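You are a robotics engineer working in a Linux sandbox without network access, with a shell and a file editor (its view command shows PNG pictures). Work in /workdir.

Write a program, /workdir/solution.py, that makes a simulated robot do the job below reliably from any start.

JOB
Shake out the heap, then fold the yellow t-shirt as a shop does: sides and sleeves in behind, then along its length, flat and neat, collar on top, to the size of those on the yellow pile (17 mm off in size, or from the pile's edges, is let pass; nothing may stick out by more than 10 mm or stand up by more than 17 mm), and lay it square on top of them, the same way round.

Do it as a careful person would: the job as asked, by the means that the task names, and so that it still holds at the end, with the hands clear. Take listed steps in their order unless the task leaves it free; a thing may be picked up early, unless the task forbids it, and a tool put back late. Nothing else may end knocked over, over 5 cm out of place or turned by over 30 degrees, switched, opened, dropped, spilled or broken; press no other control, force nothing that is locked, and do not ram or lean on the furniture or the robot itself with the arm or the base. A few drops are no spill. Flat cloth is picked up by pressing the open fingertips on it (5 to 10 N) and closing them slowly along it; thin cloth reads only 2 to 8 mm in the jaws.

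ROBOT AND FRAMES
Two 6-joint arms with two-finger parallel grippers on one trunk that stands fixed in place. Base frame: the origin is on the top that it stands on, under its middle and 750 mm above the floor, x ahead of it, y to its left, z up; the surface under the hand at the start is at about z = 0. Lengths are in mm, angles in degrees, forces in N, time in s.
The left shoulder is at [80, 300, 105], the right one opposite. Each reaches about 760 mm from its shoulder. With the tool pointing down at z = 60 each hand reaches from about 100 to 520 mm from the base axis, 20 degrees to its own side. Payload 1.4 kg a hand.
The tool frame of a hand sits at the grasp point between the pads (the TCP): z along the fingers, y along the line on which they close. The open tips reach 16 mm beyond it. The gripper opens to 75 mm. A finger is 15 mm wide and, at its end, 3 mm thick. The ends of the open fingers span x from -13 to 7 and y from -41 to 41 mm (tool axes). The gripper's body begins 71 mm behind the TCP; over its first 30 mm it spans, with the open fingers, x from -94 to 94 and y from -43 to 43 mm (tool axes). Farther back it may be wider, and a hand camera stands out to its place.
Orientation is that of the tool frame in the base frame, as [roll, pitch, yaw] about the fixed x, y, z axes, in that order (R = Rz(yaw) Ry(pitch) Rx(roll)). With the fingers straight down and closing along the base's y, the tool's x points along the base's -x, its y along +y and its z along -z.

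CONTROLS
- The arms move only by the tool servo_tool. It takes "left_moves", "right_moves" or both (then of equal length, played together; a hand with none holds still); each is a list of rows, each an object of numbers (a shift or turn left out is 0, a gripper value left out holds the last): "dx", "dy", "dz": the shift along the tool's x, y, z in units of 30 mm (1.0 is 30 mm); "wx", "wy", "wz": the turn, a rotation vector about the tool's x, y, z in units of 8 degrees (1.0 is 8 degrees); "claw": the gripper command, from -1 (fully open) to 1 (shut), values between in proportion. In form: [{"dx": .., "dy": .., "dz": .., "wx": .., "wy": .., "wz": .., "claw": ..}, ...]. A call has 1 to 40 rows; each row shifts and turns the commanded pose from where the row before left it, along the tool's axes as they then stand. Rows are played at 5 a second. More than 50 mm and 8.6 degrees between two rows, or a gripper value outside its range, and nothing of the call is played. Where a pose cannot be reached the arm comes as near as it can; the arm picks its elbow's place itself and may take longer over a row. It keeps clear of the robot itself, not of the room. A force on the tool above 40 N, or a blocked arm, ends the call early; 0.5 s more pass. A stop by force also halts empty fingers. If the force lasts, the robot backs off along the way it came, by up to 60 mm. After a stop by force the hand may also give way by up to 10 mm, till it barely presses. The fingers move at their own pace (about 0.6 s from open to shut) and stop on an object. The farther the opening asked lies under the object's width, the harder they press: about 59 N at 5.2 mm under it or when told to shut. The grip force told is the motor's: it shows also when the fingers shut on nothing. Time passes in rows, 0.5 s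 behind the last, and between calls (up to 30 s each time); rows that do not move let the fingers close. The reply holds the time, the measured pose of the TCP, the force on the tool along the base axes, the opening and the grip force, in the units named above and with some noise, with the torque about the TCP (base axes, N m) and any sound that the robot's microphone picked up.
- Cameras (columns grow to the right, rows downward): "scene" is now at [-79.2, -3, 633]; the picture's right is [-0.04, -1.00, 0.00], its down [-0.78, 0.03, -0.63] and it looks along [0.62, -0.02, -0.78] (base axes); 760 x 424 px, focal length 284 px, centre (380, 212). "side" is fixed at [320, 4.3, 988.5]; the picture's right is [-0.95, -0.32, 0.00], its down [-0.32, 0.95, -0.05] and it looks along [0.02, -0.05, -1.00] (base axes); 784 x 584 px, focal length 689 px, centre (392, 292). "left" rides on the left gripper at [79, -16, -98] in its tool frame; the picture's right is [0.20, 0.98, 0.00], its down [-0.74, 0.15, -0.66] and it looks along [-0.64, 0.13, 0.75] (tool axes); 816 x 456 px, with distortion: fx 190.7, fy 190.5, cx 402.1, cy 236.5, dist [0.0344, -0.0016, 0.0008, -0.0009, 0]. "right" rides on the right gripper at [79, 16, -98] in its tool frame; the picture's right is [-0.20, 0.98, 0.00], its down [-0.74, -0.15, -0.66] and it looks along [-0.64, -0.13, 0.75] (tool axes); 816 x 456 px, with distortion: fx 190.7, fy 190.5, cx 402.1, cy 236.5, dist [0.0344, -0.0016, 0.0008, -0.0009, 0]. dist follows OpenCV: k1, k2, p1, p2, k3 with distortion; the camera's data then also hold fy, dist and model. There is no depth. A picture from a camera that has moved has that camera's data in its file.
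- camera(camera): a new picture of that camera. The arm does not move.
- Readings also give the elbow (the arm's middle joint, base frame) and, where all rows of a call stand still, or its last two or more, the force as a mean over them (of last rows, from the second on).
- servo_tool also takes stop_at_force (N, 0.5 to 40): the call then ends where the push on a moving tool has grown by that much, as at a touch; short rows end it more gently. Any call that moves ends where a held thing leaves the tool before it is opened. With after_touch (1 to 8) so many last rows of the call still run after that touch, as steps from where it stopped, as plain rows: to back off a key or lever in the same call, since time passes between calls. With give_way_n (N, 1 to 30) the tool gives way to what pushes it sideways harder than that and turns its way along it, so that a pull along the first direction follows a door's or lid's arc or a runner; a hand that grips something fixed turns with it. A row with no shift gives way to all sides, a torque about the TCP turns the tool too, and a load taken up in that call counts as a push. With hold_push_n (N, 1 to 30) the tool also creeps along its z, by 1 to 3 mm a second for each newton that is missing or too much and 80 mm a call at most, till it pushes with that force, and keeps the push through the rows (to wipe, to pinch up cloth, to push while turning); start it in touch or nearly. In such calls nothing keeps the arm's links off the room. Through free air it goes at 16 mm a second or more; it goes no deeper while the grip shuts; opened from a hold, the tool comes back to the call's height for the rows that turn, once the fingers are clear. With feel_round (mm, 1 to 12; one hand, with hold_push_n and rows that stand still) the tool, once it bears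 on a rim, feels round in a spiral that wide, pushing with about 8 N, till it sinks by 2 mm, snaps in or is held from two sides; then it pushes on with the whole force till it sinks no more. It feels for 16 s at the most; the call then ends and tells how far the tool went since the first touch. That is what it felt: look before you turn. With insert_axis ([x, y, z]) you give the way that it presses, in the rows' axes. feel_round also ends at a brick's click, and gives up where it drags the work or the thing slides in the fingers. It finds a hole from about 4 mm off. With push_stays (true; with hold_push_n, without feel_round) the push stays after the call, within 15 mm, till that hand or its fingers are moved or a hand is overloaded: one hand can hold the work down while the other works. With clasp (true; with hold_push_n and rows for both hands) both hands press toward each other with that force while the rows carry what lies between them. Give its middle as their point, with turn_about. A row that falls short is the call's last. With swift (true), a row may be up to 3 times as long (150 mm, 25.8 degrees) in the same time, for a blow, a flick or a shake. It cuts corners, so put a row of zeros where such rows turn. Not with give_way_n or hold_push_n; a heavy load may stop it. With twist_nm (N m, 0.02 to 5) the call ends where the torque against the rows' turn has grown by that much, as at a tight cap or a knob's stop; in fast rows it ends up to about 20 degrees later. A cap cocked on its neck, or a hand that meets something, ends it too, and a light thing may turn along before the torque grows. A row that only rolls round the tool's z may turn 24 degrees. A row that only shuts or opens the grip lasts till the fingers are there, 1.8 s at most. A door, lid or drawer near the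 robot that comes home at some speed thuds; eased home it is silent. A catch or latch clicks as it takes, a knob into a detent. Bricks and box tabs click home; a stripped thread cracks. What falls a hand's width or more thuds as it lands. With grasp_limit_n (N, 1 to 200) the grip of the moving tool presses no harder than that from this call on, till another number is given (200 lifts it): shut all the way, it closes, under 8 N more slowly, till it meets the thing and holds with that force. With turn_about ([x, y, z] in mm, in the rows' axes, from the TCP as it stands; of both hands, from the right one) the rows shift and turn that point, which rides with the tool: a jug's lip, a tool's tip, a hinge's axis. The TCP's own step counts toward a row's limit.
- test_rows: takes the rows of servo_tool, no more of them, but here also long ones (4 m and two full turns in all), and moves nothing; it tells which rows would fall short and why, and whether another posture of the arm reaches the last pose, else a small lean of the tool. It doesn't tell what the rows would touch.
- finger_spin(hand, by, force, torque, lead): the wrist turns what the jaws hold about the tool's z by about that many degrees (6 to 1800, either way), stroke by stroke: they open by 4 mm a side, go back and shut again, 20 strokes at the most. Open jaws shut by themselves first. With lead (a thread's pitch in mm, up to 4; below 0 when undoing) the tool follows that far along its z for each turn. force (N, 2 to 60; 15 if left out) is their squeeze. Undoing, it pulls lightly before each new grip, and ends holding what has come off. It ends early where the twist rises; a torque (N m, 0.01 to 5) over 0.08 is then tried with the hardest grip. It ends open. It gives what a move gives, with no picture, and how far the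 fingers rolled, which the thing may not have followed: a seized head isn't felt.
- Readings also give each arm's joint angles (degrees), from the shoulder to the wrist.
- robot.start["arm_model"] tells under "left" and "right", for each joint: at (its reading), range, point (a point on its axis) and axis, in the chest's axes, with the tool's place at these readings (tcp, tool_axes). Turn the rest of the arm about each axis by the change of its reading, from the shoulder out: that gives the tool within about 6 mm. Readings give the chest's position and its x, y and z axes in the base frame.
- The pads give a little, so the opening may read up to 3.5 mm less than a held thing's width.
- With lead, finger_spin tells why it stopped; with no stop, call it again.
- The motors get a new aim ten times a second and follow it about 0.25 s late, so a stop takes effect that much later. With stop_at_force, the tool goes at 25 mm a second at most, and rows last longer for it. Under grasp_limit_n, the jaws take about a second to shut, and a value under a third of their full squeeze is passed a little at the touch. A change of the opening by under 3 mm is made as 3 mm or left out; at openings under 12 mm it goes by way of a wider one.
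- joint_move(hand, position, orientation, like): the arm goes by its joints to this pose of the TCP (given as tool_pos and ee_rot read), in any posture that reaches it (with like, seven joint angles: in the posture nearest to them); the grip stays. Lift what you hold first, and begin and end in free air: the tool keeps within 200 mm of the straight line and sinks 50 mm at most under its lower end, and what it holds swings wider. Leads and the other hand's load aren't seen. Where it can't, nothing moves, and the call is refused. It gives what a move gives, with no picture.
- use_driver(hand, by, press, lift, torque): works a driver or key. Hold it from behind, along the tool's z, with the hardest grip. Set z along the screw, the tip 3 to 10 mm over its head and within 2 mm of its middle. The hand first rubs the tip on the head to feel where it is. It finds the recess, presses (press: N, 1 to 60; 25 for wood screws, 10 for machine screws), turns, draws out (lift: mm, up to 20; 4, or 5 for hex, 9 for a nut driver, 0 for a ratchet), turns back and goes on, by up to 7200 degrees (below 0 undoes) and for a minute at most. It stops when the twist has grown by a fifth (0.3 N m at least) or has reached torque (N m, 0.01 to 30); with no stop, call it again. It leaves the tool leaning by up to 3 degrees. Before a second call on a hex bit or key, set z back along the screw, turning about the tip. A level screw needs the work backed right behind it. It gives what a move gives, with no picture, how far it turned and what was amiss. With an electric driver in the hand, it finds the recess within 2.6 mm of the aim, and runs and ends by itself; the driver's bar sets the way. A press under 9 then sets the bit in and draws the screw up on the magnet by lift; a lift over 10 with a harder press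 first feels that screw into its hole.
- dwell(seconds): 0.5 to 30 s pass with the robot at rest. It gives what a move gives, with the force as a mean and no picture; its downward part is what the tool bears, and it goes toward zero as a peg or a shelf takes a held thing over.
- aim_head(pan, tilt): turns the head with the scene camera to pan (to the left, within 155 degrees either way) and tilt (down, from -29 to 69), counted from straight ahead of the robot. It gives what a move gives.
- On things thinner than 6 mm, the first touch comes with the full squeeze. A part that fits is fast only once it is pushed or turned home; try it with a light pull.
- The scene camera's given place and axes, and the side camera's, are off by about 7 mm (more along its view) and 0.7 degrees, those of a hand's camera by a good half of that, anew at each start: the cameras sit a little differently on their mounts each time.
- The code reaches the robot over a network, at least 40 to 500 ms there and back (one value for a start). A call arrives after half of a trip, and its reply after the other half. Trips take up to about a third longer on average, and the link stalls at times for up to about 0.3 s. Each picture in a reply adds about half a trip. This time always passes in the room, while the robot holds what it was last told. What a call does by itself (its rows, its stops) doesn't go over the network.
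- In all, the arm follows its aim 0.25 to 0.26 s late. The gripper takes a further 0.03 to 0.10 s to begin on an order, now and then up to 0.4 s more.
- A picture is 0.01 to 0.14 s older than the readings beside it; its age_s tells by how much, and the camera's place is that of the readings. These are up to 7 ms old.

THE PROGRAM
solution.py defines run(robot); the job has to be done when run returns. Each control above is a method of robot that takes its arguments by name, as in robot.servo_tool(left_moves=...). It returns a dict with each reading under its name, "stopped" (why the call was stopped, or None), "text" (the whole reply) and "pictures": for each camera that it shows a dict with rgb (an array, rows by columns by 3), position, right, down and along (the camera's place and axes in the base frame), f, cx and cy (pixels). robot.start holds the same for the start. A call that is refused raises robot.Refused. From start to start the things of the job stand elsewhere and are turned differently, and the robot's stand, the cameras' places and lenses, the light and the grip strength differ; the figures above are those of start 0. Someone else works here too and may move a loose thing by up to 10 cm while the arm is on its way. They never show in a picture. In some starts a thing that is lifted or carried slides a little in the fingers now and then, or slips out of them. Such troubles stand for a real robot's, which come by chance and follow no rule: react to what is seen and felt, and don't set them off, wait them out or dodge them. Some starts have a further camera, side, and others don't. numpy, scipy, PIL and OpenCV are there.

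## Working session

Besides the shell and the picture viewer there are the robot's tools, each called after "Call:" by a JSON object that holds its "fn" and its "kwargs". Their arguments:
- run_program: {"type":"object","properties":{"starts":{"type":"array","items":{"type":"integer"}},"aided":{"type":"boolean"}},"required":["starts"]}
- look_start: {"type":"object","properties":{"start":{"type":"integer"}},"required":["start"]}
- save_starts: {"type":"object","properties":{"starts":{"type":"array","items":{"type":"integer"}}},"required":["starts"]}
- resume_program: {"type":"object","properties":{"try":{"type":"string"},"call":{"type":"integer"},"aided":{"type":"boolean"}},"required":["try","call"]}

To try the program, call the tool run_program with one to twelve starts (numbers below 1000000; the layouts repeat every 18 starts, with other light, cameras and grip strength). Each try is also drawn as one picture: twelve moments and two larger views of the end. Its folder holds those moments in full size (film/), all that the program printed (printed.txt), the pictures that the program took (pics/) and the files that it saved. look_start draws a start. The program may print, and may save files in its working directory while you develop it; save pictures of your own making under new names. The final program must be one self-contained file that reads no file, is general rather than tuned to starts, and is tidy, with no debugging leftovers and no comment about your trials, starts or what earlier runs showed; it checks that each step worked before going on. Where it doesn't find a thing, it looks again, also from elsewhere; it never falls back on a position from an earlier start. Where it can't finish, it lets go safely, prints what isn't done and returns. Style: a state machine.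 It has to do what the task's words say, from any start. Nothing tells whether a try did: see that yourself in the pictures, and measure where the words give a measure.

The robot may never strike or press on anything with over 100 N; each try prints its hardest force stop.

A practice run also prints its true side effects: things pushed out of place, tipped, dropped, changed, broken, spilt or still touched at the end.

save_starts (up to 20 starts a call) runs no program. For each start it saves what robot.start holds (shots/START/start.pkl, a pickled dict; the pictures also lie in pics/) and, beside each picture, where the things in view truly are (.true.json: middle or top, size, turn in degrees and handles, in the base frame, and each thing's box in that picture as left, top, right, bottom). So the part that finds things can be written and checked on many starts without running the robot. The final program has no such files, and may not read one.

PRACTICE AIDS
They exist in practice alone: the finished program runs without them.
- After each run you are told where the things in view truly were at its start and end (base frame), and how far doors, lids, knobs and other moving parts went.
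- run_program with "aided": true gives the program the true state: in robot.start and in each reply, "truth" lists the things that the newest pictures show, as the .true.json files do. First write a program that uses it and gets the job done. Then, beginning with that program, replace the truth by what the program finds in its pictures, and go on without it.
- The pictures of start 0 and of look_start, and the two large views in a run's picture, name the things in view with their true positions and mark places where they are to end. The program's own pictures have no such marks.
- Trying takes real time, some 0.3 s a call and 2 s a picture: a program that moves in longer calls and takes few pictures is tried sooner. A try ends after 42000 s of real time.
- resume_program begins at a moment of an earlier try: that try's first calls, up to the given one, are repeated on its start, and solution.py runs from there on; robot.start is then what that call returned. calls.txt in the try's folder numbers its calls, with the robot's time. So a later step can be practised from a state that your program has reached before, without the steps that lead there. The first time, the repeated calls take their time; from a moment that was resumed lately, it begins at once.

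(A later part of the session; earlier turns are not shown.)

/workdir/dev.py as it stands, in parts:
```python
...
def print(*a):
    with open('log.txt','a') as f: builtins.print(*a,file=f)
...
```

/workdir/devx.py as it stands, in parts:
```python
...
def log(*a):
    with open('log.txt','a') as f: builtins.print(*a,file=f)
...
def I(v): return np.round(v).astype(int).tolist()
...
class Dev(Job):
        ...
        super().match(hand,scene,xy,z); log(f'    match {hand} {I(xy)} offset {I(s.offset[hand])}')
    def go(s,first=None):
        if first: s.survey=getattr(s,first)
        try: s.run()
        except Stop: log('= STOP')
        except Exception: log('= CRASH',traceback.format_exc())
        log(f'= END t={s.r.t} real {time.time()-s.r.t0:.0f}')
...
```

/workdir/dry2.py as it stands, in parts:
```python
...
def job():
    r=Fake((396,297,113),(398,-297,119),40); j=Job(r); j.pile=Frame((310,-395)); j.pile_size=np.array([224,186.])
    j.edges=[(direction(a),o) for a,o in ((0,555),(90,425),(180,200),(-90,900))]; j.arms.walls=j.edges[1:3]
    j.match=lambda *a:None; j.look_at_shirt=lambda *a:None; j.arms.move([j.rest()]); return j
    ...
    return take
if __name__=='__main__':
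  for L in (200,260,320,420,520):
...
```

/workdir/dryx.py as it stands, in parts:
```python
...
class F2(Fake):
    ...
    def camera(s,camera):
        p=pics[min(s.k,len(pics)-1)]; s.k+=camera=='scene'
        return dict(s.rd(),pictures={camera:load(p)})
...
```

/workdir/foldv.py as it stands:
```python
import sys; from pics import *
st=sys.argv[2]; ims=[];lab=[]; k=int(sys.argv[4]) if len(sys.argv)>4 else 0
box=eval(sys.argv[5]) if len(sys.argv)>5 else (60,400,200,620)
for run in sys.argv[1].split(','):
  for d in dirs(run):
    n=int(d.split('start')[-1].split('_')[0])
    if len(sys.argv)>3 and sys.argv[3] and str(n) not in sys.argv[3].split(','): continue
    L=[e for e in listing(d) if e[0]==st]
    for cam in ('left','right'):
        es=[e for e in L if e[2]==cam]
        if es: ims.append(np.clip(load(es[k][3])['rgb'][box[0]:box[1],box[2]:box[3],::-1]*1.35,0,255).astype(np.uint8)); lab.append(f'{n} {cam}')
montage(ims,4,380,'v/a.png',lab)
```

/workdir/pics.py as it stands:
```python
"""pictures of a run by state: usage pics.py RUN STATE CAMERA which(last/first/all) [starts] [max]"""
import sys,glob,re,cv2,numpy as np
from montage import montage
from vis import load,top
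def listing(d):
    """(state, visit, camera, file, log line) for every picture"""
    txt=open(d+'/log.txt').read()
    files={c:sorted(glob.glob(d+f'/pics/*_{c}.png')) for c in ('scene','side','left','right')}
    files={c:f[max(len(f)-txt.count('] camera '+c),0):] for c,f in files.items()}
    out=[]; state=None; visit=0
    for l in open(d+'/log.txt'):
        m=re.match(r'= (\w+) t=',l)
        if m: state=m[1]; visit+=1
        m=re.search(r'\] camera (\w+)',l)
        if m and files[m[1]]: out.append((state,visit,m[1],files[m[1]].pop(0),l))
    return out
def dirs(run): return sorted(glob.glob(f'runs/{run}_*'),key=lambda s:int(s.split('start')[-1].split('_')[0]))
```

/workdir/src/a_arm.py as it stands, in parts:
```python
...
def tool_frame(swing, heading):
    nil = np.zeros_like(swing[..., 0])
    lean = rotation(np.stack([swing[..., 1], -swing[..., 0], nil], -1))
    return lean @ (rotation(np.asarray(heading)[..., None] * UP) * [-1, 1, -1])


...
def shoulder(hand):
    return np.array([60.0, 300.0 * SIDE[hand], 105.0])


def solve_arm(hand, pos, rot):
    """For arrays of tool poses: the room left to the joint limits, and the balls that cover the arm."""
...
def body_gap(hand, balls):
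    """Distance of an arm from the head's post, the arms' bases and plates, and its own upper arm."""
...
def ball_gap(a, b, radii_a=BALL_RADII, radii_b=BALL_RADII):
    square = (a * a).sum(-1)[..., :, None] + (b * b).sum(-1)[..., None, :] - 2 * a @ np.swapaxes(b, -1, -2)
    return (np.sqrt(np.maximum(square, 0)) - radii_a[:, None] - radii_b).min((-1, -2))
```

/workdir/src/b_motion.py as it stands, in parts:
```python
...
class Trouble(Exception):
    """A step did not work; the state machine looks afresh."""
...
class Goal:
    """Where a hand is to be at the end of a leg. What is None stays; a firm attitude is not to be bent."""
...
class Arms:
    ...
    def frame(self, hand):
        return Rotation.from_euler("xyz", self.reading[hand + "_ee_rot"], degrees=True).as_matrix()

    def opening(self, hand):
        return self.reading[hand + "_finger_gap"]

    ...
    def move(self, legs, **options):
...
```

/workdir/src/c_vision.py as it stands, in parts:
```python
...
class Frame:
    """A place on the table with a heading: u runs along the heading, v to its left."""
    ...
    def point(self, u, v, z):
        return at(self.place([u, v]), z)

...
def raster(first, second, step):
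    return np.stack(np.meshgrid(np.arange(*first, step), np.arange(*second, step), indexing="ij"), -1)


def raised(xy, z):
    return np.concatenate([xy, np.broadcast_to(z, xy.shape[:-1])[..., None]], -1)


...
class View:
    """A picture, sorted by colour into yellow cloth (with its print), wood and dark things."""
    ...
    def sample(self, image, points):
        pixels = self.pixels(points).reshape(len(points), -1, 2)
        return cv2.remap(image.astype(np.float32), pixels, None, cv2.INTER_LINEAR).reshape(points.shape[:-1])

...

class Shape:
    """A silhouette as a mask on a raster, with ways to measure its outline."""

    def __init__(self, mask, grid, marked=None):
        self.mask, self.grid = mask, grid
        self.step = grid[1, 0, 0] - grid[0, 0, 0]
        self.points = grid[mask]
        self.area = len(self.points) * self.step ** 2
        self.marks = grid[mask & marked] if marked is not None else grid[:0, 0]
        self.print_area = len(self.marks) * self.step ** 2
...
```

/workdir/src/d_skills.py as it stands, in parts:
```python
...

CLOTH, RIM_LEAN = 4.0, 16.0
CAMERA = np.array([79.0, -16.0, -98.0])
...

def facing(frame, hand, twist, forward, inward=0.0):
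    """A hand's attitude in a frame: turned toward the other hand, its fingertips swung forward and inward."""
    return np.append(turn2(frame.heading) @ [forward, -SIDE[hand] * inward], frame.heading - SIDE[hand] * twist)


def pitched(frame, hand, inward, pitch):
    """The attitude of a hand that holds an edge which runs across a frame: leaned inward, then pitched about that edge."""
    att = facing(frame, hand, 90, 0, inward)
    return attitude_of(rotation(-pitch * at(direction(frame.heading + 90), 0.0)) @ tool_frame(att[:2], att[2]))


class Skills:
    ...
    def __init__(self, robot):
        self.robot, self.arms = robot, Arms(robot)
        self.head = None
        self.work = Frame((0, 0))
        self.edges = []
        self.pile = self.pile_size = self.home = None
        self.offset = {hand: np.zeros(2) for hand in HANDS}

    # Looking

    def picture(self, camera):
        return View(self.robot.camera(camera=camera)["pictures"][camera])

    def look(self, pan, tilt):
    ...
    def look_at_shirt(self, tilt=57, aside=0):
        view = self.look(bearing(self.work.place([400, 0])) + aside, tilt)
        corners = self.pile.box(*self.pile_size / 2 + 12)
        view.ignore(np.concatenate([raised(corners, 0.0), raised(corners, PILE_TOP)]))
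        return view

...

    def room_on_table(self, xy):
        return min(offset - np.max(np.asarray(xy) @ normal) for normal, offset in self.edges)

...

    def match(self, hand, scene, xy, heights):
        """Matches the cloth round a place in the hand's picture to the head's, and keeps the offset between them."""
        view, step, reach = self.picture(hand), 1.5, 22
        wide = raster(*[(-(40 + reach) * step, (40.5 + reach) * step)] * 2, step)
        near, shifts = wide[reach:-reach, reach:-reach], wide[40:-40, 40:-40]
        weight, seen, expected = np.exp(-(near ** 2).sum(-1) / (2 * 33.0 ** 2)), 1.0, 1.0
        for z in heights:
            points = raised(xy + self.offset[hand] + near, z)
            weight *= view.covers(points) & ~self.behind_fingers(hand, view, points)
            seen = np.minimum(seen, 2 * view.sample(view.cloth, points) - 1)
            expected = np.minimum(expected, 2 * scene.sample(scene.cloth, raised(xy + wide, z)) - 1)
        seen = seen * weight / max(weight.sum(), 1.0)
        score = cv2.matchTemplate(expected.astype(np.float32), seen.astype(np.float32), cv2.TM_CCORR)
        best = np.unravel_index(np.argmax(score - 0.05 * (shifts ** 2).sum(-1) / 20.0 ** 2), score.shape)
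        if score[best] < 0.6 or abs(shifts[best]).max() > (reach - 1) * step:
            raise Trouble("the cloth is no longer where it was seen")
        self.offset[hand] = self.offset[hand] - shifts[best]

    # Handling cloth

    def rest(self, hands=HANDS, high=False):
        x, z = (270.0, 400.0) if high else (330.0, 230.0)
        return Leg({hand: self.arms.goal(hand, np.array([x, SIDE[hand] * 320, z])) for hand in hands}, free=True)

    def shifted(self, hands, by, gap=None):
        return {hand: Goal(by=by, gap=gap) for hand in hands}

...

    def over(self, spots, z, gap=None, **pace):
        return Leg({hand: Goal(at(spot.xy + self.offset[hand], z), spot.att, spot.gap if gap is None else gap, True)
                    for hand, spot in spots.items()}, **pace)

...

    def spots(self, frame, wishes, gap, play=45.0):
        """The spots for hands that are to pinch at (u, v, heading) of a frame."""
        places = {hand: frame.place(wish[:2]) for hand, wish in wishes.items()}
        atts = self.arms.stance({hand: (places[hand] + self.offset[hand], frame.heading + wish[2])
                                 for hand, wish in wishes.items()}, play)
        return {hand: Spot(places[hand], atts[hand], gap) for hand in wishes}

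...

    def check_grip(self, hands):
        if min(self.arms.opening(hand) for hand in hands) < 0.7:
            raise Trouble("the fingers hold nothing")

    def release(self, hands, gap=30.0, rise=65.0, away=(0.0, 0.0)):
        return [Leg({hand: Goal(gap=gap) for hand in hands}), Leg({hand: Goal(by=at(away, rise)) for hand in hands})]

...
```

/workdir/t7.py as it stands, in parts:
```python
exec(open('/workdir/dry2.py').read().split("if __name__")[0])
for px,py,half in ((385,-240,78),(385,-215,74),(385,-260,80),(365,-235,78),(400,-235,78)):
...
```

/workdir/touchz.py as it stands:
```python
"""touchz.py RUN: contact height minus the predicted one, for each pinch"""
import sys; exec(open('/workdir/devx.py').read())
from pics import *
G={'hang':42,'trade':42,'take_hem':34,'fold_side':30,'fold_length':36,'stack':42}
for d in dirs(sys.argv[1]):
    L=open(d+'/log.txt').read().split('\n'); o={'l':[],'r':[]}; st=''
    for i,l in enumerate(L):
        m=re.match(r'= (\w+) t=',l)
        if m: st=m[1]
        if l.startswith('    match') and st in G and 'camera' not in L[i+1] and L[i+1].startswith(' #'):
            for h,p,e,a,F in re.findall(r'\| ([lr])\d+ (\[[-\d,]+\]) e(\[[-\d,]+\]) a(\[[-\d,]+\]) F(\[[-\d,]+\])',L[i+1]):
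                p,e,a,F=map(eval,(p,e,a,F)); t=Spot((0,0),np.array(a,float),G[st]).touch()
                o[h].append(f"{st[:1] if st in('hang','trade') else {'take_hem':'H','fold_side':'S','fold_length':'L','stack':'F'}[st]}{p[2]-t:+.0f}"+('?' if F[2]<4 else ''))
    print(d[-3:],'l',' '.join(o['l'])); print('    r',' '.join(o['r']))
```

View /workdir/v/a.png

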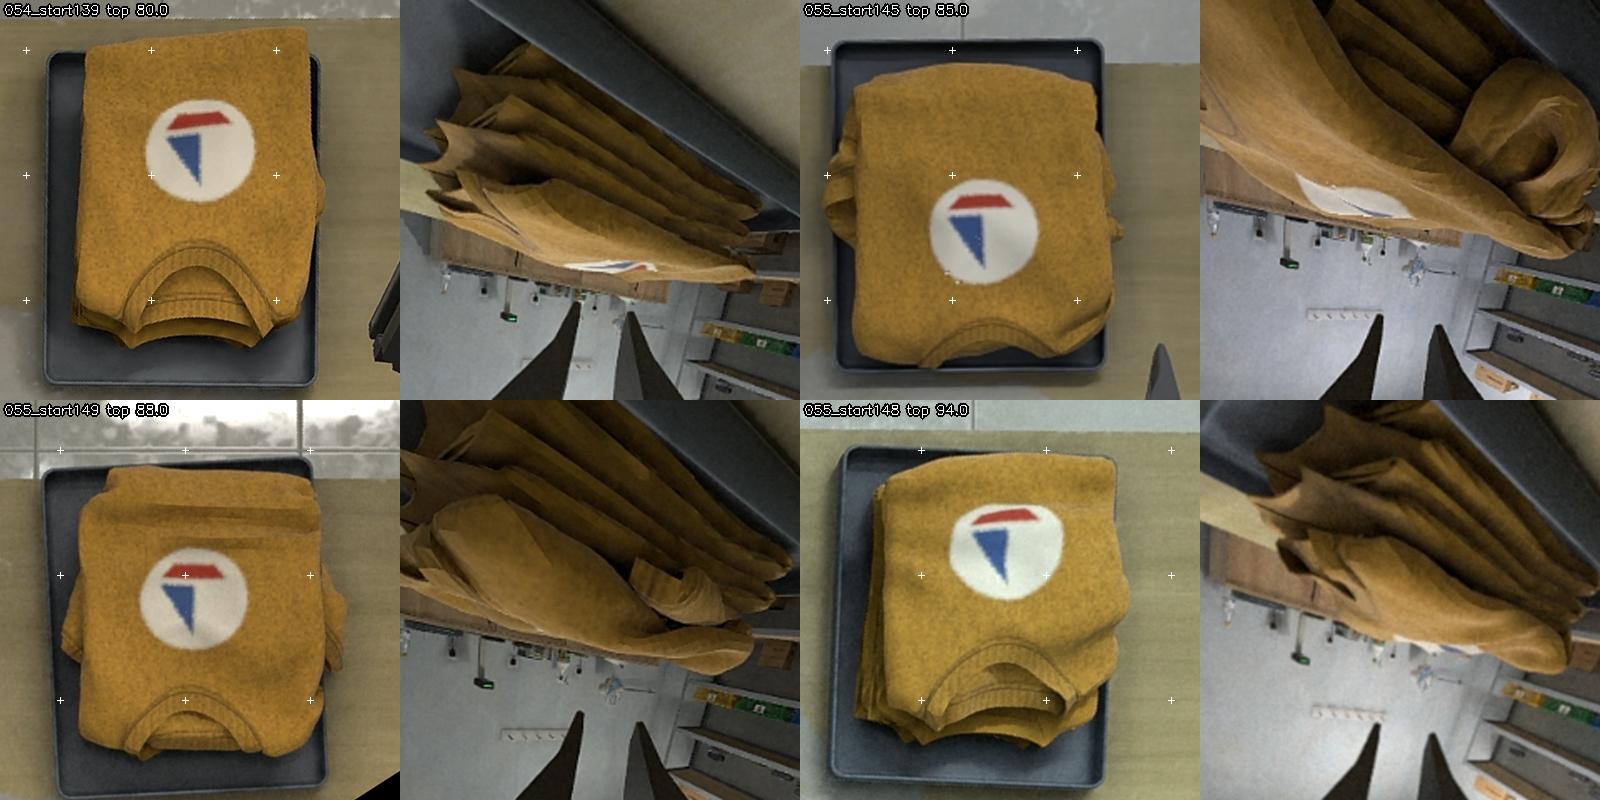

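```bash
cd /workdir && python touchz.py 055; for n in 145 149 150; do echo == $n; awk '/^= stack/{f=1} /^= check_stack/{f=0} f' runs/055_start$n/log.txt | cut -c1-230 | head -24; done
```

```text
144 l h+0 H-4 S-3 S-4 S-4 S+1 L-4
    r h+2 H+1 S+3 S+3 S+4 S+0 L+2
145 l h-2 H-3 S-3 S+2 L-4 F-6
    r h+0 H-2 S-0 S-4 L-6 F-7
146 l h+0 H-2 S-5 S-1 L-8
    r h+2 t+0 H-4 S+3 S-3 L-4
147 l h-1 t+0 H-2 H+1 S-5 S+1 L-5
    r h+0 t-1 H-4 H-2 S-2 S+2 L+2
148 l h+3 h-1 H-5 h-2 H-2 S-5 S+2 L-6 F-7
    r h+1 h+0 H+0 h+1 H+0 S+6 S-0 L+3 F+2
149 l h+2 H-4 S+2 S+5 L+3 F-1 F+0 F+0 F+0
    r h+1 t-2 H-3 S+4 S-1 L-1 F-4 F-4 F-4 F-4
150 l h-1 t-2 H-4 S-1 S-0 L-5 F-9
    r h+1 t+1 h-1 t-1 t-1 H-1 S+3 S-5 L-5 F-7
151 l h+6 H+3 h+4 t+1 H-1 S+1 S+3 S+5 L+3 L+3 F+2 F+2
    r h+3 H-2 t+0 H-1 S+3 S+3 S-1 L-1 L-0 F-1 F-1
152 l h+3 H-4 S-1 S+1 S+3 L-1 F-3 F-3 F-3 F-3
    r h+3 H-3 S+5 S+5 S-3 L-2 F-5 F-5 F-5 F-5
153 l h-1 H-5 S-5 S-1 L-8? L-9? F-12? F-11? F-11? F-11? F-11? F-11? F-11? F-11? F-11?
    r h-2 t+0 H-4 S+1 S-7 L-8? L-7? F-12? F-11? F-11? F-11? F-11? F-11? F-11? F-11? F-11?
154 l h+0 t+2 H+1 H+5 S-1 S+7 L+3
    r h+4 t+3 t+3 t+0 t-2 H+2 H+4 S+7 S+3 L+11
155 l h+1 H-3 S-6 S-1 L-11?
    r h+4 t+1 H-2 S+6 S+7 L+6
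== 145
= stack t=212.9 #114
 #115 [2226s t=214.5] aim_head  
 #116 [2227s t=] camera scene  [[453,-72,27],[454,91,15],[430,50,18],[429,27,26]] n[490,9,4] open 0.3 top 54.0
=   fold end [-113, 80]
=   fold end [-113, -80]
 #117 [2230s t=218.8]    | l14 [262,84,62] e[2,2,0] a[28,-23,-93] F[0,-1,1] g40.8/0 | r14 [273,-76,66] e[2,1,4] a[25,26,99] F[2,2,1] g40.3/0
 #118 [2230s t=] camera left 
    match left [263, 75] offset [3, 12]
 #119 [2231s t=] camera right 
    match right [273, -84] offset [2, 0]
 #120 [2244s t=221.6]    | l5 [268,86,25] e[1,-1,7] a[28,-23,-93] F[-4,3,10] g40.8/0 | r5 [275,-84,24] e[1,0,7] a[25,26,99] F[-2,-1,7] g40.3/0
 #121 [2386s t=232.6]    | l3 [271,82,22] e[6,-6,10] a[28,-23,-93] F[0,0,4] g3.7/18 | r3 [279,-79,22] e[6,5,11] a[25,26,99] F[0,-1,3] g4.6/18
=   across [83, -84]
 #122 [2438s t=237.8]    | l21 [245,-143,284] e[0,-2,-1] a[56,-25,-100] F[1,6,-5] g3.4/16 | r21 [254,-317,285] e[0,2,0] a[75,29,99] F[1,2,0] g3.6/12
 #123 [2452s t=239.4] aim_head  
 #124 [2454s t=] camera scene  [[323,-348,144],[309,-127,128],[289,-194,100],[288,-228,120]] n[272,-256,65] open 0.12 top 298.0
 #125 [2459s t=] camera side  [[323,-348,144],[310,-127,128],[290,-193,100],[288,-228,120]] n[273,-256,65] open 0.12 top 298.0
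 #126 [2507s t=244.7]    | l17 [438,-135,89] e[-1,-5,7] a[16,-27,-89] F[2,-5,3] g3.2/16 | r17 [447,-307,86] e[-1,1,4] a[10,25,96] F[0,0,1] g3.2/10
 #127 [2512s t=] camera side  [[363,-339,21],[381,-129,25],[306,-188,46],[332,-225,47]] n[260,-238,17] open 0.32 top 93.0
 #128 [2519s t=] camera scene  [[363,-339,21],[381,-129,25],[306,-188,46],[332,-225,47]] n[260,-238,17] open 0.32 top 93.0
 #129 [2528s t=] camera left 
 #130 [2534s t=] camera right 
 #131 [2559s t=251.0]    | l19 [272,320,397] e[2,0,-3] a[62,6,5] F[0,-2,-2] g21.9/0 | r19 [271,-320,399] e[1,0,-1] a[62,-6,-5] F[0,0,-1] g22.3/0
== 149
= stack t=262.8 #142
 #143 [2648s t=264.3] aim_head  
 #144 [2649s t=] camera scene  [[503,-2,4],[502,54,4],[441,83,11],[430,-33,23]] n[492,27,2] open 0.27 top 42.0
=   fold end [-105, 81]
=   fold end [-108, -81]
 #145 [2651s t=268.6]    | l14 [307,96,65] e[0,1,3] a[28,-23,-92] F[0,0,2] g40.3/0 | r14 [307,-66,64] e[1,-1,2] a[24,27,101] F[2,3,0] g40.3/0
 #146 [2651s t=] camera left 
    match left [295, 87] offset [0, -2]
 #147 [2652s t=] camera right 
    match right [305, -74] offset [-4, 6]
 #148 [2662s t=271.3]    | l5 [295,87,30] e[0,1,14] a[28,-23,-92] F[-7,4,16] g40.3/0 | r5 [302,-67,27] e[2,1,11] a[24,27,101] F[-6,-3,12] g40.3/0
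 #149 [2674s t=272.7]   stopped in row 2 (left hand): the force on the tool passed its limit at 40 N (the readings are from after the stop); the commanded pose is now the measured one | l3 [295,86,26] e[1,0,10] a[28,-23,-92] F[0,0
   >> stopped in row 2 (left hand): the force on the tool passed its limit at 40 N (the readings are from after the stop); the commanded pose is now the measured one
=   retry a move ended short of its goal
 #150 [2726s t=281.5]    | l16 [328,318,228] e[-2,-2,-2] a[26,2,4] F[-3,-1,-4] g30.2/0 | r16 [330,-321,229] e[0,-1,-1] a[26,-2,-4] F[-3,1,-3] g30.6/0
 #151 [2727s t=] camera scene  [[499,-4,4],[500,55,4],[441,83,12],[428,-34,22]] n[492,27,2] open 0.28 top 39.0
=   fold end [-102, 82]
=   fold end [-108, -82]
 #152 [2729s t=285.5]    | l14 [292,90,62] e[-1,1,0] a[28,-23,-92] F[0,-1,2] g42.5/0 | r14 [297,-76,66] e[-2,0,4] a[24,27,101] F[0,0,2] g42.5/0
 #153 [2730s t=] camera left 
    match left [293, 88] offset [0, -3]
 #154 [2731s t=] camera right 
    match right [299, -76] offset [-4, 6]
 #155 [2739s t=288.2]    | l5 [293,86,31] e[0,1,14] a[28,-23,-92] F[-7,4,15] g42.5/0 | r5 [295,-68,27] e[0,1,11] a[24,27,101] F[-4,-5,13] g42.5/0
== 150
= stack t=374.3 #219
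 #220 [4251s t=375.7] aim_head  
 #221 [4252s t=] camera scene  [[487,2,6],[432,132,27],[362,74,9],[355,-17,11]] n[458,39,2] open 0.29 top 54.0
=   fold end [-115, 84]
=   fold end [-104, -84]
 #222 [4255s t=379.5]    | l15 [243,81,64] e[3,0,2] a[30,-20,-85] F[0,-1,2] g40.3/0 | r15 [294,-79,65] e[3,-1,3] a[21,29,107] F[-2,0,3] g40.3/0
 #223 [4256s t=] camera left 
    match left [244, 83] offset [-6, 10]
 #224 [4257s t=] camera right 
    match right [286, -79] offset [6, 9]
 #225 [4285s t=381.5]    | l5 [239,93,22] e[2,-1,4] a[30,-20,-85] F[-3,0,7] g40.3/0 | r5 [293,-68,24] e[2,2,7] a[21,29,107] F[-2,-2,7] g40.3/0
 #226 [4701s t=392.6]    | l4 [243,89,18] e[7,-5,8] a[30,-20,-85] F[0,1,4] g4.3/56 | r4 [300,-62,23] e[10,10,13] a[21,29,107] F[0,1,3] g6.7/25
=   across [87, -86]
 #227 [4897s t=398.6]    | l24 [234,-138,287] e[-1,-4,2] a[55,-27,-102] F[1,2,-1] g4.1/56 | r24 [253,-310,289] e[4,3,4] a[66,29,89] F[-1,1,1] g6.5/23
 #228 [4951s t=400.0] aim_head  
 #229 [4955s t=] camera scene  [[300,-309,120],[277,-114,116],[267,-177,162],[282,-266,209]] n[248,-254,97] open 0.12 top 301.0
 #230 [4961s t=] camera side  [[300,-309,120],[278,-114,116],[268,-177,162],[282,-266,209]] n[249,-254,97] open 0.13 top 301.0
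 #231 [5109s t=404.7]    | l18 [429,-132,90] e[3,-4,8] a[14,-26,-91] F[5,-8,1] g4.1/56 | r18 [442,-303,84] e[1,4,2] a[5,25,94] F[-3,1,0] g6.0/21
 #232 [5113s t=] camera side  [[339,-310,47],[354,-129,15],[354,-173,59],[376,-263,66]] n[268,-250,47] open 0.29 top 94.0
 #233 [5120s t=] camera scene  [[339,-310,47],[354,-129,15],[354,-173,59],[376,-263,66]] n[268,-250,47] open 0.29 top 94.0
 #234 [5126s t=] camera left 
 #235 [5135s t=] camera right 
 #236 [5199s t=409.8]    | l19 [275,322,399] e[5,2,-1] a[62,6,5] F[0,-3,-5] g21.8/0 | r19 [273,-320,401] e[3,0,1] a[62,-6,-5] F[1,0,-2] g22.3/0
```

```bash
cd /workdir && cp -r src /tmp/src_bak_055 && cat > /tmp/k1.py <<'E'
exec(open('/workdir/dry2.py').read().split("if __name__")[0])
j=job(); A=j.arms
def st(pos,att):
    o=[];B={}
    for h in HANDS:
        fr=tool_frame(att[h][:2],att[h][2]); sl,B[h]=solve_arm(h,pos[h],fr); o+=[sl,body_gap(h,B[h]),(B[h][3:,2]-BALL_RADII[3:]).min()]
    return min(o[0],o[3]),min(o[1],o[4]),min(o[2],o[5]),ball_gap(B['left'],B['right'])
F=Frame((0,0))
print('hem pinch: slack, body, floor, each other')
for x in (110,125):
  for v in (52,60):
    for tw in (90,105,120):
        print(x,v,tw,' | '.join(f'f{fw} i{inw} '+str(I(st({h:F.point(x,SIDE[h]*v,14) for h in HANDS},{h:facing(F,h,tw,fw,inw) for h in HANDS}))).replace(' ','') for fw in (-10,0,10) for inw in (30,38)))
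print('fold pinch')
for x in (250,290,330):
  for v in (60,68):
    print(x,v,' | '.join(f'p{p} i{inw} '+str(I(st({h:F.point(x,SIDE[h]*v,16) for h in HANDS},{h:pitched(F,h,inw,p) for h in HANDS}))).replace(' ','') for p in (20,30,40) for inw in (28,34)))
E
python /tmp/k1.py
```

```text
hem pinch: slack, body, floor, each other
110 52 90 f-10 i30 [31,2,50,-7] | f-10 i38 [24,-13,32,17] | f0 i30 [28,-5,48,-7] | f0 i38 [21,-22,30,20] | f10 i30 [27,-13,44,-12] | f10 i38 [19,-29,25,14]
110 52 105 f-10 i30 [30,11,45,-21] | f-10 i38 [22,1,27,6] | f0 i30 [28,-6,47,-19] | f0 i38 [20,-7,28,9] | f10 i30 [26,-23,47,-17] | f10 i38 [18,-16,28,11]
110 52 120 f-10 i30 [28,6,43,-20] | f-10 i38 [21,14,25,4] | f0 i30 [26,-10,49,-20] | f0 i38 [19,0,31,4] | f10 i30 [25,-21,53,-20] | f10 i38 [17,-12,34,3]
110 60 90 f-10 i30 [30,0,50,9] | f-10 i38 [22,-16,32,33] | f0 i30 [27,-8,48,9] | f0 i38 [20,-25,30,36] | f10 i30 [25,-17,44,4] | f10 i38 [18,-33,25,30]
110 60 105 f-10 i30 [29,12,45,-5] | f-10 i38 [21,-1,27,22] | f0 i30 [26,-3,47,-3] | f0 i38 [19,-10,28,25] | f10 i30 [25,-19,47,-1] | f10 i38 [17,-19,28,27]
110 60 120 f-10 i30 [27,11,43,-8] | f-10 i38 [20,20,25,20] | f0 i30 [25,-3,49,-8] | f0 i38 [17,7,31,20] | f10 i30 [24,-14,53,-8] | f10 i38 [16,-4,34,19]
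125 52 90 f-10 i30 [32,11,50,-7] | f-10 i38 [25,-3,32,17] | f0 i30 [29,2,48,-7] | f0 i38 [22,-12,30,20] | f10 i30 [27,-7,44,-12] | f10 i38 [19,-22,25,14]
125 52 105 f-10 i30 [31,23,45,-21] | f-10 i38 [24,14,27,6] | f0 i30 [28,5,47,-19] | f0 i38 [21,5,28,9] | f10 i30 [26,-11,47,-17] | f10 i38 [19,-5,28,11]
125 52 120 f-10 i30 [29,15,43,-20] | f-10 i38 [22,23,25,4] | f0 i30 [27,-1,49,-20] | f0 i38 [19,7,31,4] | f10 i30 [25,-14,53,-20] | f10 i38 [17,-6,34,3]
125 60 90 f-10 i30 [31,9,50,9] | f-10 i38 [24,-5,32,33] | f0 i30 [28,-1,48,9] | f0 i38 [21,-15,30,36] | f10 i30 [26,-11,44,4] | f10 i38 [18,-25,25,30]
125 60 105 f-10 i30 [30,23,45,-5] | f-10 i38 [23,12,27,22] | f0 i30 [27,8,47,-3] | f0 i38 [20,3,28,25] | f10 i30 [25,-8,47,-1] | f10 i38 [17,-7,28,27]
125 60 120 f-10 i30 [28,20,43,-8] | f-10 i38 [21,28,25,20] | f0 i30 [25,5,49,-8] | f0 i38 [18,13,31,20] | f10 i30 [23,-8,53,-8] | f10 i38 [16,1,34,19]
fold pinch
250 60 p20 i28 [32,88,45,2] | p20 i34 [27,88,32,22] | p30 i28 [26,80,38,2] | p30 i34 [21,70,26,22] | p40 i28 [20,66,30,2] | p40 i34 [15,45,20,22]
250 68 p20 i28 [31,87,45,18] | p20 i34 [26,87,32,38] | p30 i28 [24,79,38,18] | p30 i34 [20,64,26,38] | p40 i28 [19,59,30,18] | p40 i34 [14,39,20,38]
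290 60 p20 i28 [37,126,45,2] | p20 i34 [33,117,32,22] | p30 i28 [30,106,38,2] | p30 i34 [26,89,26,22] | p40 i28 [23,79,30,2] | p40 i34 [19,61,20,22]
290 68 p20 i28 [36,125,45,18] | p20 i34 [32,113,32,38] | p30 i28 [29,101,38,18] | p30 i34 [24,83,26,38] | p40 i28 [22,73,30,18] | p40 i34 [18,55,20,38]
330 60 p20 i28 [43,159,45,2] | p20 i34 [39,144,32,22] | p30 i28 [35,128,38,2] | p30 i34 [31,112,26,22] | p40 i28 [28,98,30,2] | p40 i34 [24,82,20,22]
330 68 p20 i28 [42,155,45,18] | p20 i34 [38,140,32,38] | p30 i28 [34,123,38,18] | p30 i34 [30,108,26,38] | p40 i28 [27,93,30,18] | p40 i34 [23,77,20,38]
```

```bash
cd /workdir && python - <<'E'
import re
p='src/c_vision.py'; s=open(p).read()
s=s.replace('''class Shape:
    """A silhouette as a mask on a raster''','''class HandView(View):
    """A picture of a hand's camera, with the place of that hand's fingers."""

    def __init__(self, picture, tcp, frame, opening):
        super().__init__(picture)
        self.eye, self.frame, self.opening = (self.position - tcp) @ frame, frame, opening

    def covers(self, points):
        rays = (points - self.position) @ self.frame
        crossing = self.eye + rays * ((7.0 - self.eye[0]) / np.minimum(rays[..., 0], -1e-3))[..., None]
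        out, back = abs(crossing[..., 1]) - self.opening / 2, TIP - crossing[..., 2]
        hidden = (back > -7) & (out < 9 + 0.8 * back) & ((out > -7 - 0.1 * back) | (back > 50))
        return super().covers(points) & ~hidden


class Shape:
    """A silhouette as a mask on a raster''')
open(p,'w').write(s)

p='src/d_skills.py'; s=open(p).read()
a=s.index('CLOTH, RIM_LEAN'); b=s.index('def facing(')
s=s[:a]+'''HOVER, RIM_LEAN = 30.0, 16.0
CAMERA = np.array([79.0, -16.0, -98.0])


class Spot:
    """A place to pinch, as the head's camera sees it, with the hand's attitude and opening.

    The cloth's outline there lies between the heights; the hand moves by the scoop while it shuts."""

    def __init__(self, xy, att, gap, heights=(4.0,), floor=2.0, scoop=(0.0, 0.0, 0.0)):
        self.xy, self.att, self.gap, self.heights, self.scoop = np.asarray(xy, float), att, gap, heights, scoop
        x, y, z = tool_frame(att[:2], att[2])[2]
        self.touch = floor + 7 * abs(x) + (gap / 2 + 3) * abs(y) - TIP * z


'''+s[b:]
s=s.replace('''        self.offset = {hand: np.zeros(2) for hand in HANDS}

    # Looking

    def picture(self, camera):
        return View(self.robot.camera(camera=camera)["pictures"][camera])
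''','''        # What a hand's readings have to be more than the true place, sideways and upward.
        self.offset, self.level = {hand: np.zeros(2) for hand in HANDS}, {hand: 0.0 for hand in HANDS}

    # Looking

    def picture(self, camera):
        picture, arms = self.robot.camera(camera=camera)["pictures"][camera], self.arms
        return HandView(picture, arms.tcp(camera), arms.frame(camera), arms.opening(camera)) if camera in HANDS else View(picture)
''')
a=s.index('    def room_on_table'); b=s.index('    # Handling cloth')
s=s[:a]+'''    def match(self, hand, view, scene, spot):
        """Matches the cloth round a spot in the hand's picture to the head's, and keeps the offset between them."""
        step, reach = 1.5, 24
        wide = raster(*[(-(40 + reach) * step, (40.5 + reach) * step)] * 2, step)
        near, shifts = wide[reach:-reach, reach:-reach], wide[40:-40, 40:-40]
        weight, seen, expected = np.exp(-(near ** 2).sum(-1) / (2 * 33.0 ** 2)), 1.0, 1.0
        for z in spot.heights:
            points = raised(spot.xy + self.offset[hand] + near, z + self.level[hand])
            weight *= view.covers(points)
            seen = np.minimum(seen, 2 * view.sample(view.cloth, points) - 1)
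            expected = np.minimum(expected, 2 * scene.sample(scene.cloth, raised(spot.xy + wide, z)) - 1)
        seen = seen * weight / max(weight.sum(), 1.0)
        score = cv2.matchTemplate(expected.astype(np.float32), seen.astype(np.float32), cv2.TM_CCORR)
        best = np.unravel_index(np.argmax(score - 0.05 * (shifts ** 2).sum(-1) / 20.0 ** 2), score.shape)
        if score[best] < 0.6 or abs(shifts[best]).max() > (reach - 1) * step:
            raise Trouble("the cloth is no longer where it was seen")
        self.offset[hand] = self.offset[hand] - shifts[best]
        return np.linalg.norm(shifts[best])

'''+s[b:]
a=s.index('    def over(self'); b=s.index('    def spots(self')
s=s[:a]+'''    def over(self, spots, height, firm=True, **pace):
        return Leg({hand: Goal(at(spot.xy + self.offset[hand], spot.touch + self.level[hand] + height), spot.att, spot.gap, firm)
                    for hand, spot in spots.items()}, **pace)

    def press(self, spots):
        """Presses the open fingertips down till they bear, and keeps the level at which they do."""
        arms = self.arms
        give = {hand: np.linalg.norm(spot.xy - shoulder(hand)[:2]) / 22 - 2 for hand, spot in spots.items()}
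        legs = [self.over(spots, 15.0, pace=22)]
        for _ in range(4):
            arms.move(legs + [Leg({hand: Goal(at(spot.xy + self.offset[hand], spot.touch + self.level[hand] - give[hand]), firm=True)
                                   for hand, spot in spots.items()}, pace=8)])
            self.level.update({hand: arms.tcp(hand)[2] - spot.touch for hand, spot in spots.items()})
            if all(arms.tcp(hand)[2] - arms.pos[hand][2] > 2 + 0.4 * give[hand] for hand in spots):
                return give
            legs = []
        raise Trouble("the fingertips do not meet the table")

    def sight(self, spots, scene):
        """Has the hands' cameras check their spots, from above and again once the fingertips have felt the level."""
        self.arms.move([self.over(spots, HOVER + 45, False, free=True), self.over(spots, HOVER)])
        views = {hand: self.picture(hand) for hand in spots}
        for hand, spot in spots.items():
            self.match(hand, views[hand], scene, spot)
        give = self.press(spots)
        return give, max([self.match(hand, views[hand], scene, spot) for hand, spot in spots.items()])

    def pinch(self, spots, scene):
        """Sets the open fingertips on their spots, undoes the slide that the soft arm makes in pressing, and shuts them."""
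        arms = self.arms
        give, astray = self.sight(spots, scene)
        if astray > 4.6:
            arms.move([Leg({hand: Goal(at(arms.pos[hand], arms.tcp(hand)[2] + 12), firm=True) for hand in spots})])
            give = self.press(spots)
        arms.move([Leg({hand: Goal(by=(arms.pos[hand] - arms.tcp(hand)) * [1, 1, -1] - give[hand] * UP, firm=True)
                        for hand in spots}, pace=8),
                   Leg({hand: Goal(by=spot.scoop, gap=15.0, firm=True) for hand, spot in spots.items()}, pace=6),
                   Leg({hand: Goal(gap=0.0, firm=True) for hand in spots})])

    def take(self, find_spots, least=0.7):
        """Looks, pinches the spots that find_spots gives for the picture, and tries anew if the fingers hold too little."""
        self.offset = {hand: np.clip(offset, -18, 18) for hand, offset in self.offset.items()}
        self.level = {hand: np.clip(level, -10, 10) for hand, level in self.level.items()}
        for tries_left in (2, 1, 0):
            scene = self.look_at_shirt()
            spots = find_spots(scene)
            try:
                self.pinch(spots, scene)
                self.check_grip(spots, least if tries_left else 0.7)
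                return spots
            except Trouble as trouble:
                log('=   retry', trouble)
                self.offset.update({hand: np.zeros(2) for hand in spots})
                self.arms.move(self.release(spots) + [self.rest(spots)])
                if not tries_left or isinstance(trouble, Blocked):
                    raise

'''+s[b:]
s=s.replace('''    def spots(self, frame, wishes, gap, play=45.0):''','''    def spots(self, frame, wishes, gap, play=45.0, heights=(4.0,)):''')
s=s.replace("Spot(places[hand], atts[hand], gap) for","Spot(places[hand], atts[hand], gap, heights) for")
s=s.replace('''    def check_grip(self, hands):
        if min(self.arms.opening(hand) for hand in hands) < 0.7:
            raise Trouble("the fingers hold nothing")''','''    def check_grip(self, hands, least=0.7):
        if min(self.arms.opening(hand) for hand in hands) < least:
            raise Trouble("the fingers hold too little")''')
open(p,'w').write(s)

p='devx.py'; s=open(p).read()
a=s.index('    def match(s'); b=s.index('    def go(s')
s=s[:a]+'''    def match(s,hand,view,scene,spot):
        d=super().match(hand,view,scene,spot); log(f'    match {hand} {I(spot.xy)} offset {I(s.offset[hand])} level {s.level[hand]:.0f} moved {d:.0f}'); return d
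'''+s[b:]
open(p,'w').write(s)
E
cat fake.py; for n in 146 155; do awk '/^= sight_pile/{f++} f==1' runs/055_start$n/log.txt | cut -c1-200 | head -12; done; python foldv.py 055 sight_pile 146,155,145,150 0 "(0,456,130,690)"
```

```text
"""dry run of solution.py: kinematics only"""
import sys,numpy as np
from scipy.spatial.transform import Rotation as R_
class Fake:
    class Refused(Exception): pass
    def __init__(s,l=(232,203,85),r=(230,-202,85),gap=4,truth=None):
        s.p={'left':np.array(l,float),'right':np.array(r,float)}; s.R={h:R_.from_euler('xyz',[180,0,180],degrees=True).as_matrix() for h in s.p}; s.g={h:gap for h in s.p}; s.t=0; s.truth=truth; s.start=s.rd()
    def rd(s):
        d=dict(t=round(s.t,1),stopped=None,text='',pictures={},truth=s.truth)
        for h in s.p: d.update({h+'_tool_pos':s.p[h].tolist(),h+'_ee_rot':R_.from_matrix(s.R[h]).as_euler('xyz',degrees=True).tolist(),h+'_finger_gap':round(s.g[h],1),h+'_grip_force':0,h+'_wrist_force':[0,0,0]})
        return d
    def servo_tool(s,**k):
        for h in s.p:
            for row in k.get(h+'_moves',[]):
                d=np.array([row[x] for x in('dx','dy','dz')])*30; w=np.array([row[x] for x in('wx','wy','wz')])*8
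                m=3 if k.get('swift') else 1
                assert np.linalg.norm(d)<=50*m and np.linalg.norm(w)<=8.6*m,(d,w)
                s.p[h]=s.p[h]+s.R[h]@d; s.R[h]=s.R[h]@R_.from_rotvec(w,degrees=True).as_matrix(); s.g[h]=max(4,(1-row['claw'])*37.5)
        s.t+=0.5+0.2*max(len(k.get(h+'_moves',[])) for h in s.p); return s.rd()
    def __getattr__(s,n): return lambda **k: s.rd()
if __name__=='__main__':
    import os; os.makedirs('/tmp/f_start0',exist_ok=True); os.chdir('/tmp/f_start0'); open('log.txt','w')
    ns={}; exec(open('/workdir/solution.py').read(),ns)
    try: ns['run'](Fake(*eval(sys.argv[1]) if len(sys.argv)>1 else ()))
    finally: print(open('log.txt').read())
= sight_pile t=278.3 #135
 #136 [2736s t=280.0]    | l1 [271,318,400] e[1,-2,0] a[62,6,5] F[0,0,1] g22.1/0 | r1 [272,-320,401] e[2,0,1] a[62,-6,-5] F[0,-1,-1] g16.3/0
 #137 [2737s t=] camera scene  [[463,11,4],[456,41,7],[405,57,5],[413,31,15]] n[479,12,2] open 0.29 top 49.0
 #138 [2739s t=284.7]    | l14 [457,-155,102] e[-2,1,1] a[20,-37,-89] F[0,0,0] g42.9/0 | r14 [458,-304,101] e[-1,4,0] a[7,24,94] F[1,0,0] g42.2/0
 #139 [2740s t=] camera left 
= TROUBLE Trouble the cloth is no longer where it was seen | line ['sight', 'match', 'match']
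 #140 [2741s t=287.0]    | l3 [458,-157,163] e[-1,-1,-3] a[25,-43,-89] F[2,-2,0] g30.1/0 | r3 [457,-305,165] e[-2,2,-1] a[12,24,94] F[1,0,0] g30.1/0
 #141 [2743s t=290.2]    | l12 [332,320,228] e[2,0,-2] a[26,2,4] F[3,-1,2] g30.1/0
 #142 [2744s t=293.4]    | r12 [333,-318,231] e[3,2,1] a[26,-2,-4] F[0,2,-2] g30.1/0
= sight_pile t=264.6 #136
 #137 [2653s t=266.0]    | l1 [273,320,398] e[3,0,-2] a[62,6,5] F[0,-2,0] g22.3/0 | r1 [272,-318,401] e[2,2,1] a[62,-6,-5] F[2,-1,-2] g16.0/0
 #138 [2653s t=267.3] aim_head  
 #139 [2654s t=] camera scene  [[479,5,9],[436,44,12],[394,59,16],[439,12,5]] n[482,45,2] open 0.28 top 45.0
 #140 [2656s t=271.5]    | l14 [473,-177,104] e[6,-1,3] a[23,-41,-90] F[4,-6,2] g40.3/0 | r14 [479,-317,102] e[1,0,1] a[7,24,93] F[-3,1,-1] g42.1/0
 #141 [2657s t=] camera left 
= TROUBLE Trouble the cloth is no longer where it was seen | line ['sight', 'match', 'match']
 #142 [2658s t=273.5]    | l3 [472,-177,160] e[5,-1,-6] a[26,-45,-90] F[-3,3,-2] g30.4/0 | r3 [477,-316,164] e[-1,1,-2] a[12,24,93] F[2,0,-1] g30.1/0
 #143 [2659s t=276.7]    | l12 [331,320,226] e[1,0,-4] a[26,2,4] F[-2,-1,-4] g30.4/0
 #144 [2661s t=279.9]    | r12 [330,-319,228] e[0,1,-2] a[26,-2,-4] F[3,-1,2] g30.1/0
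```

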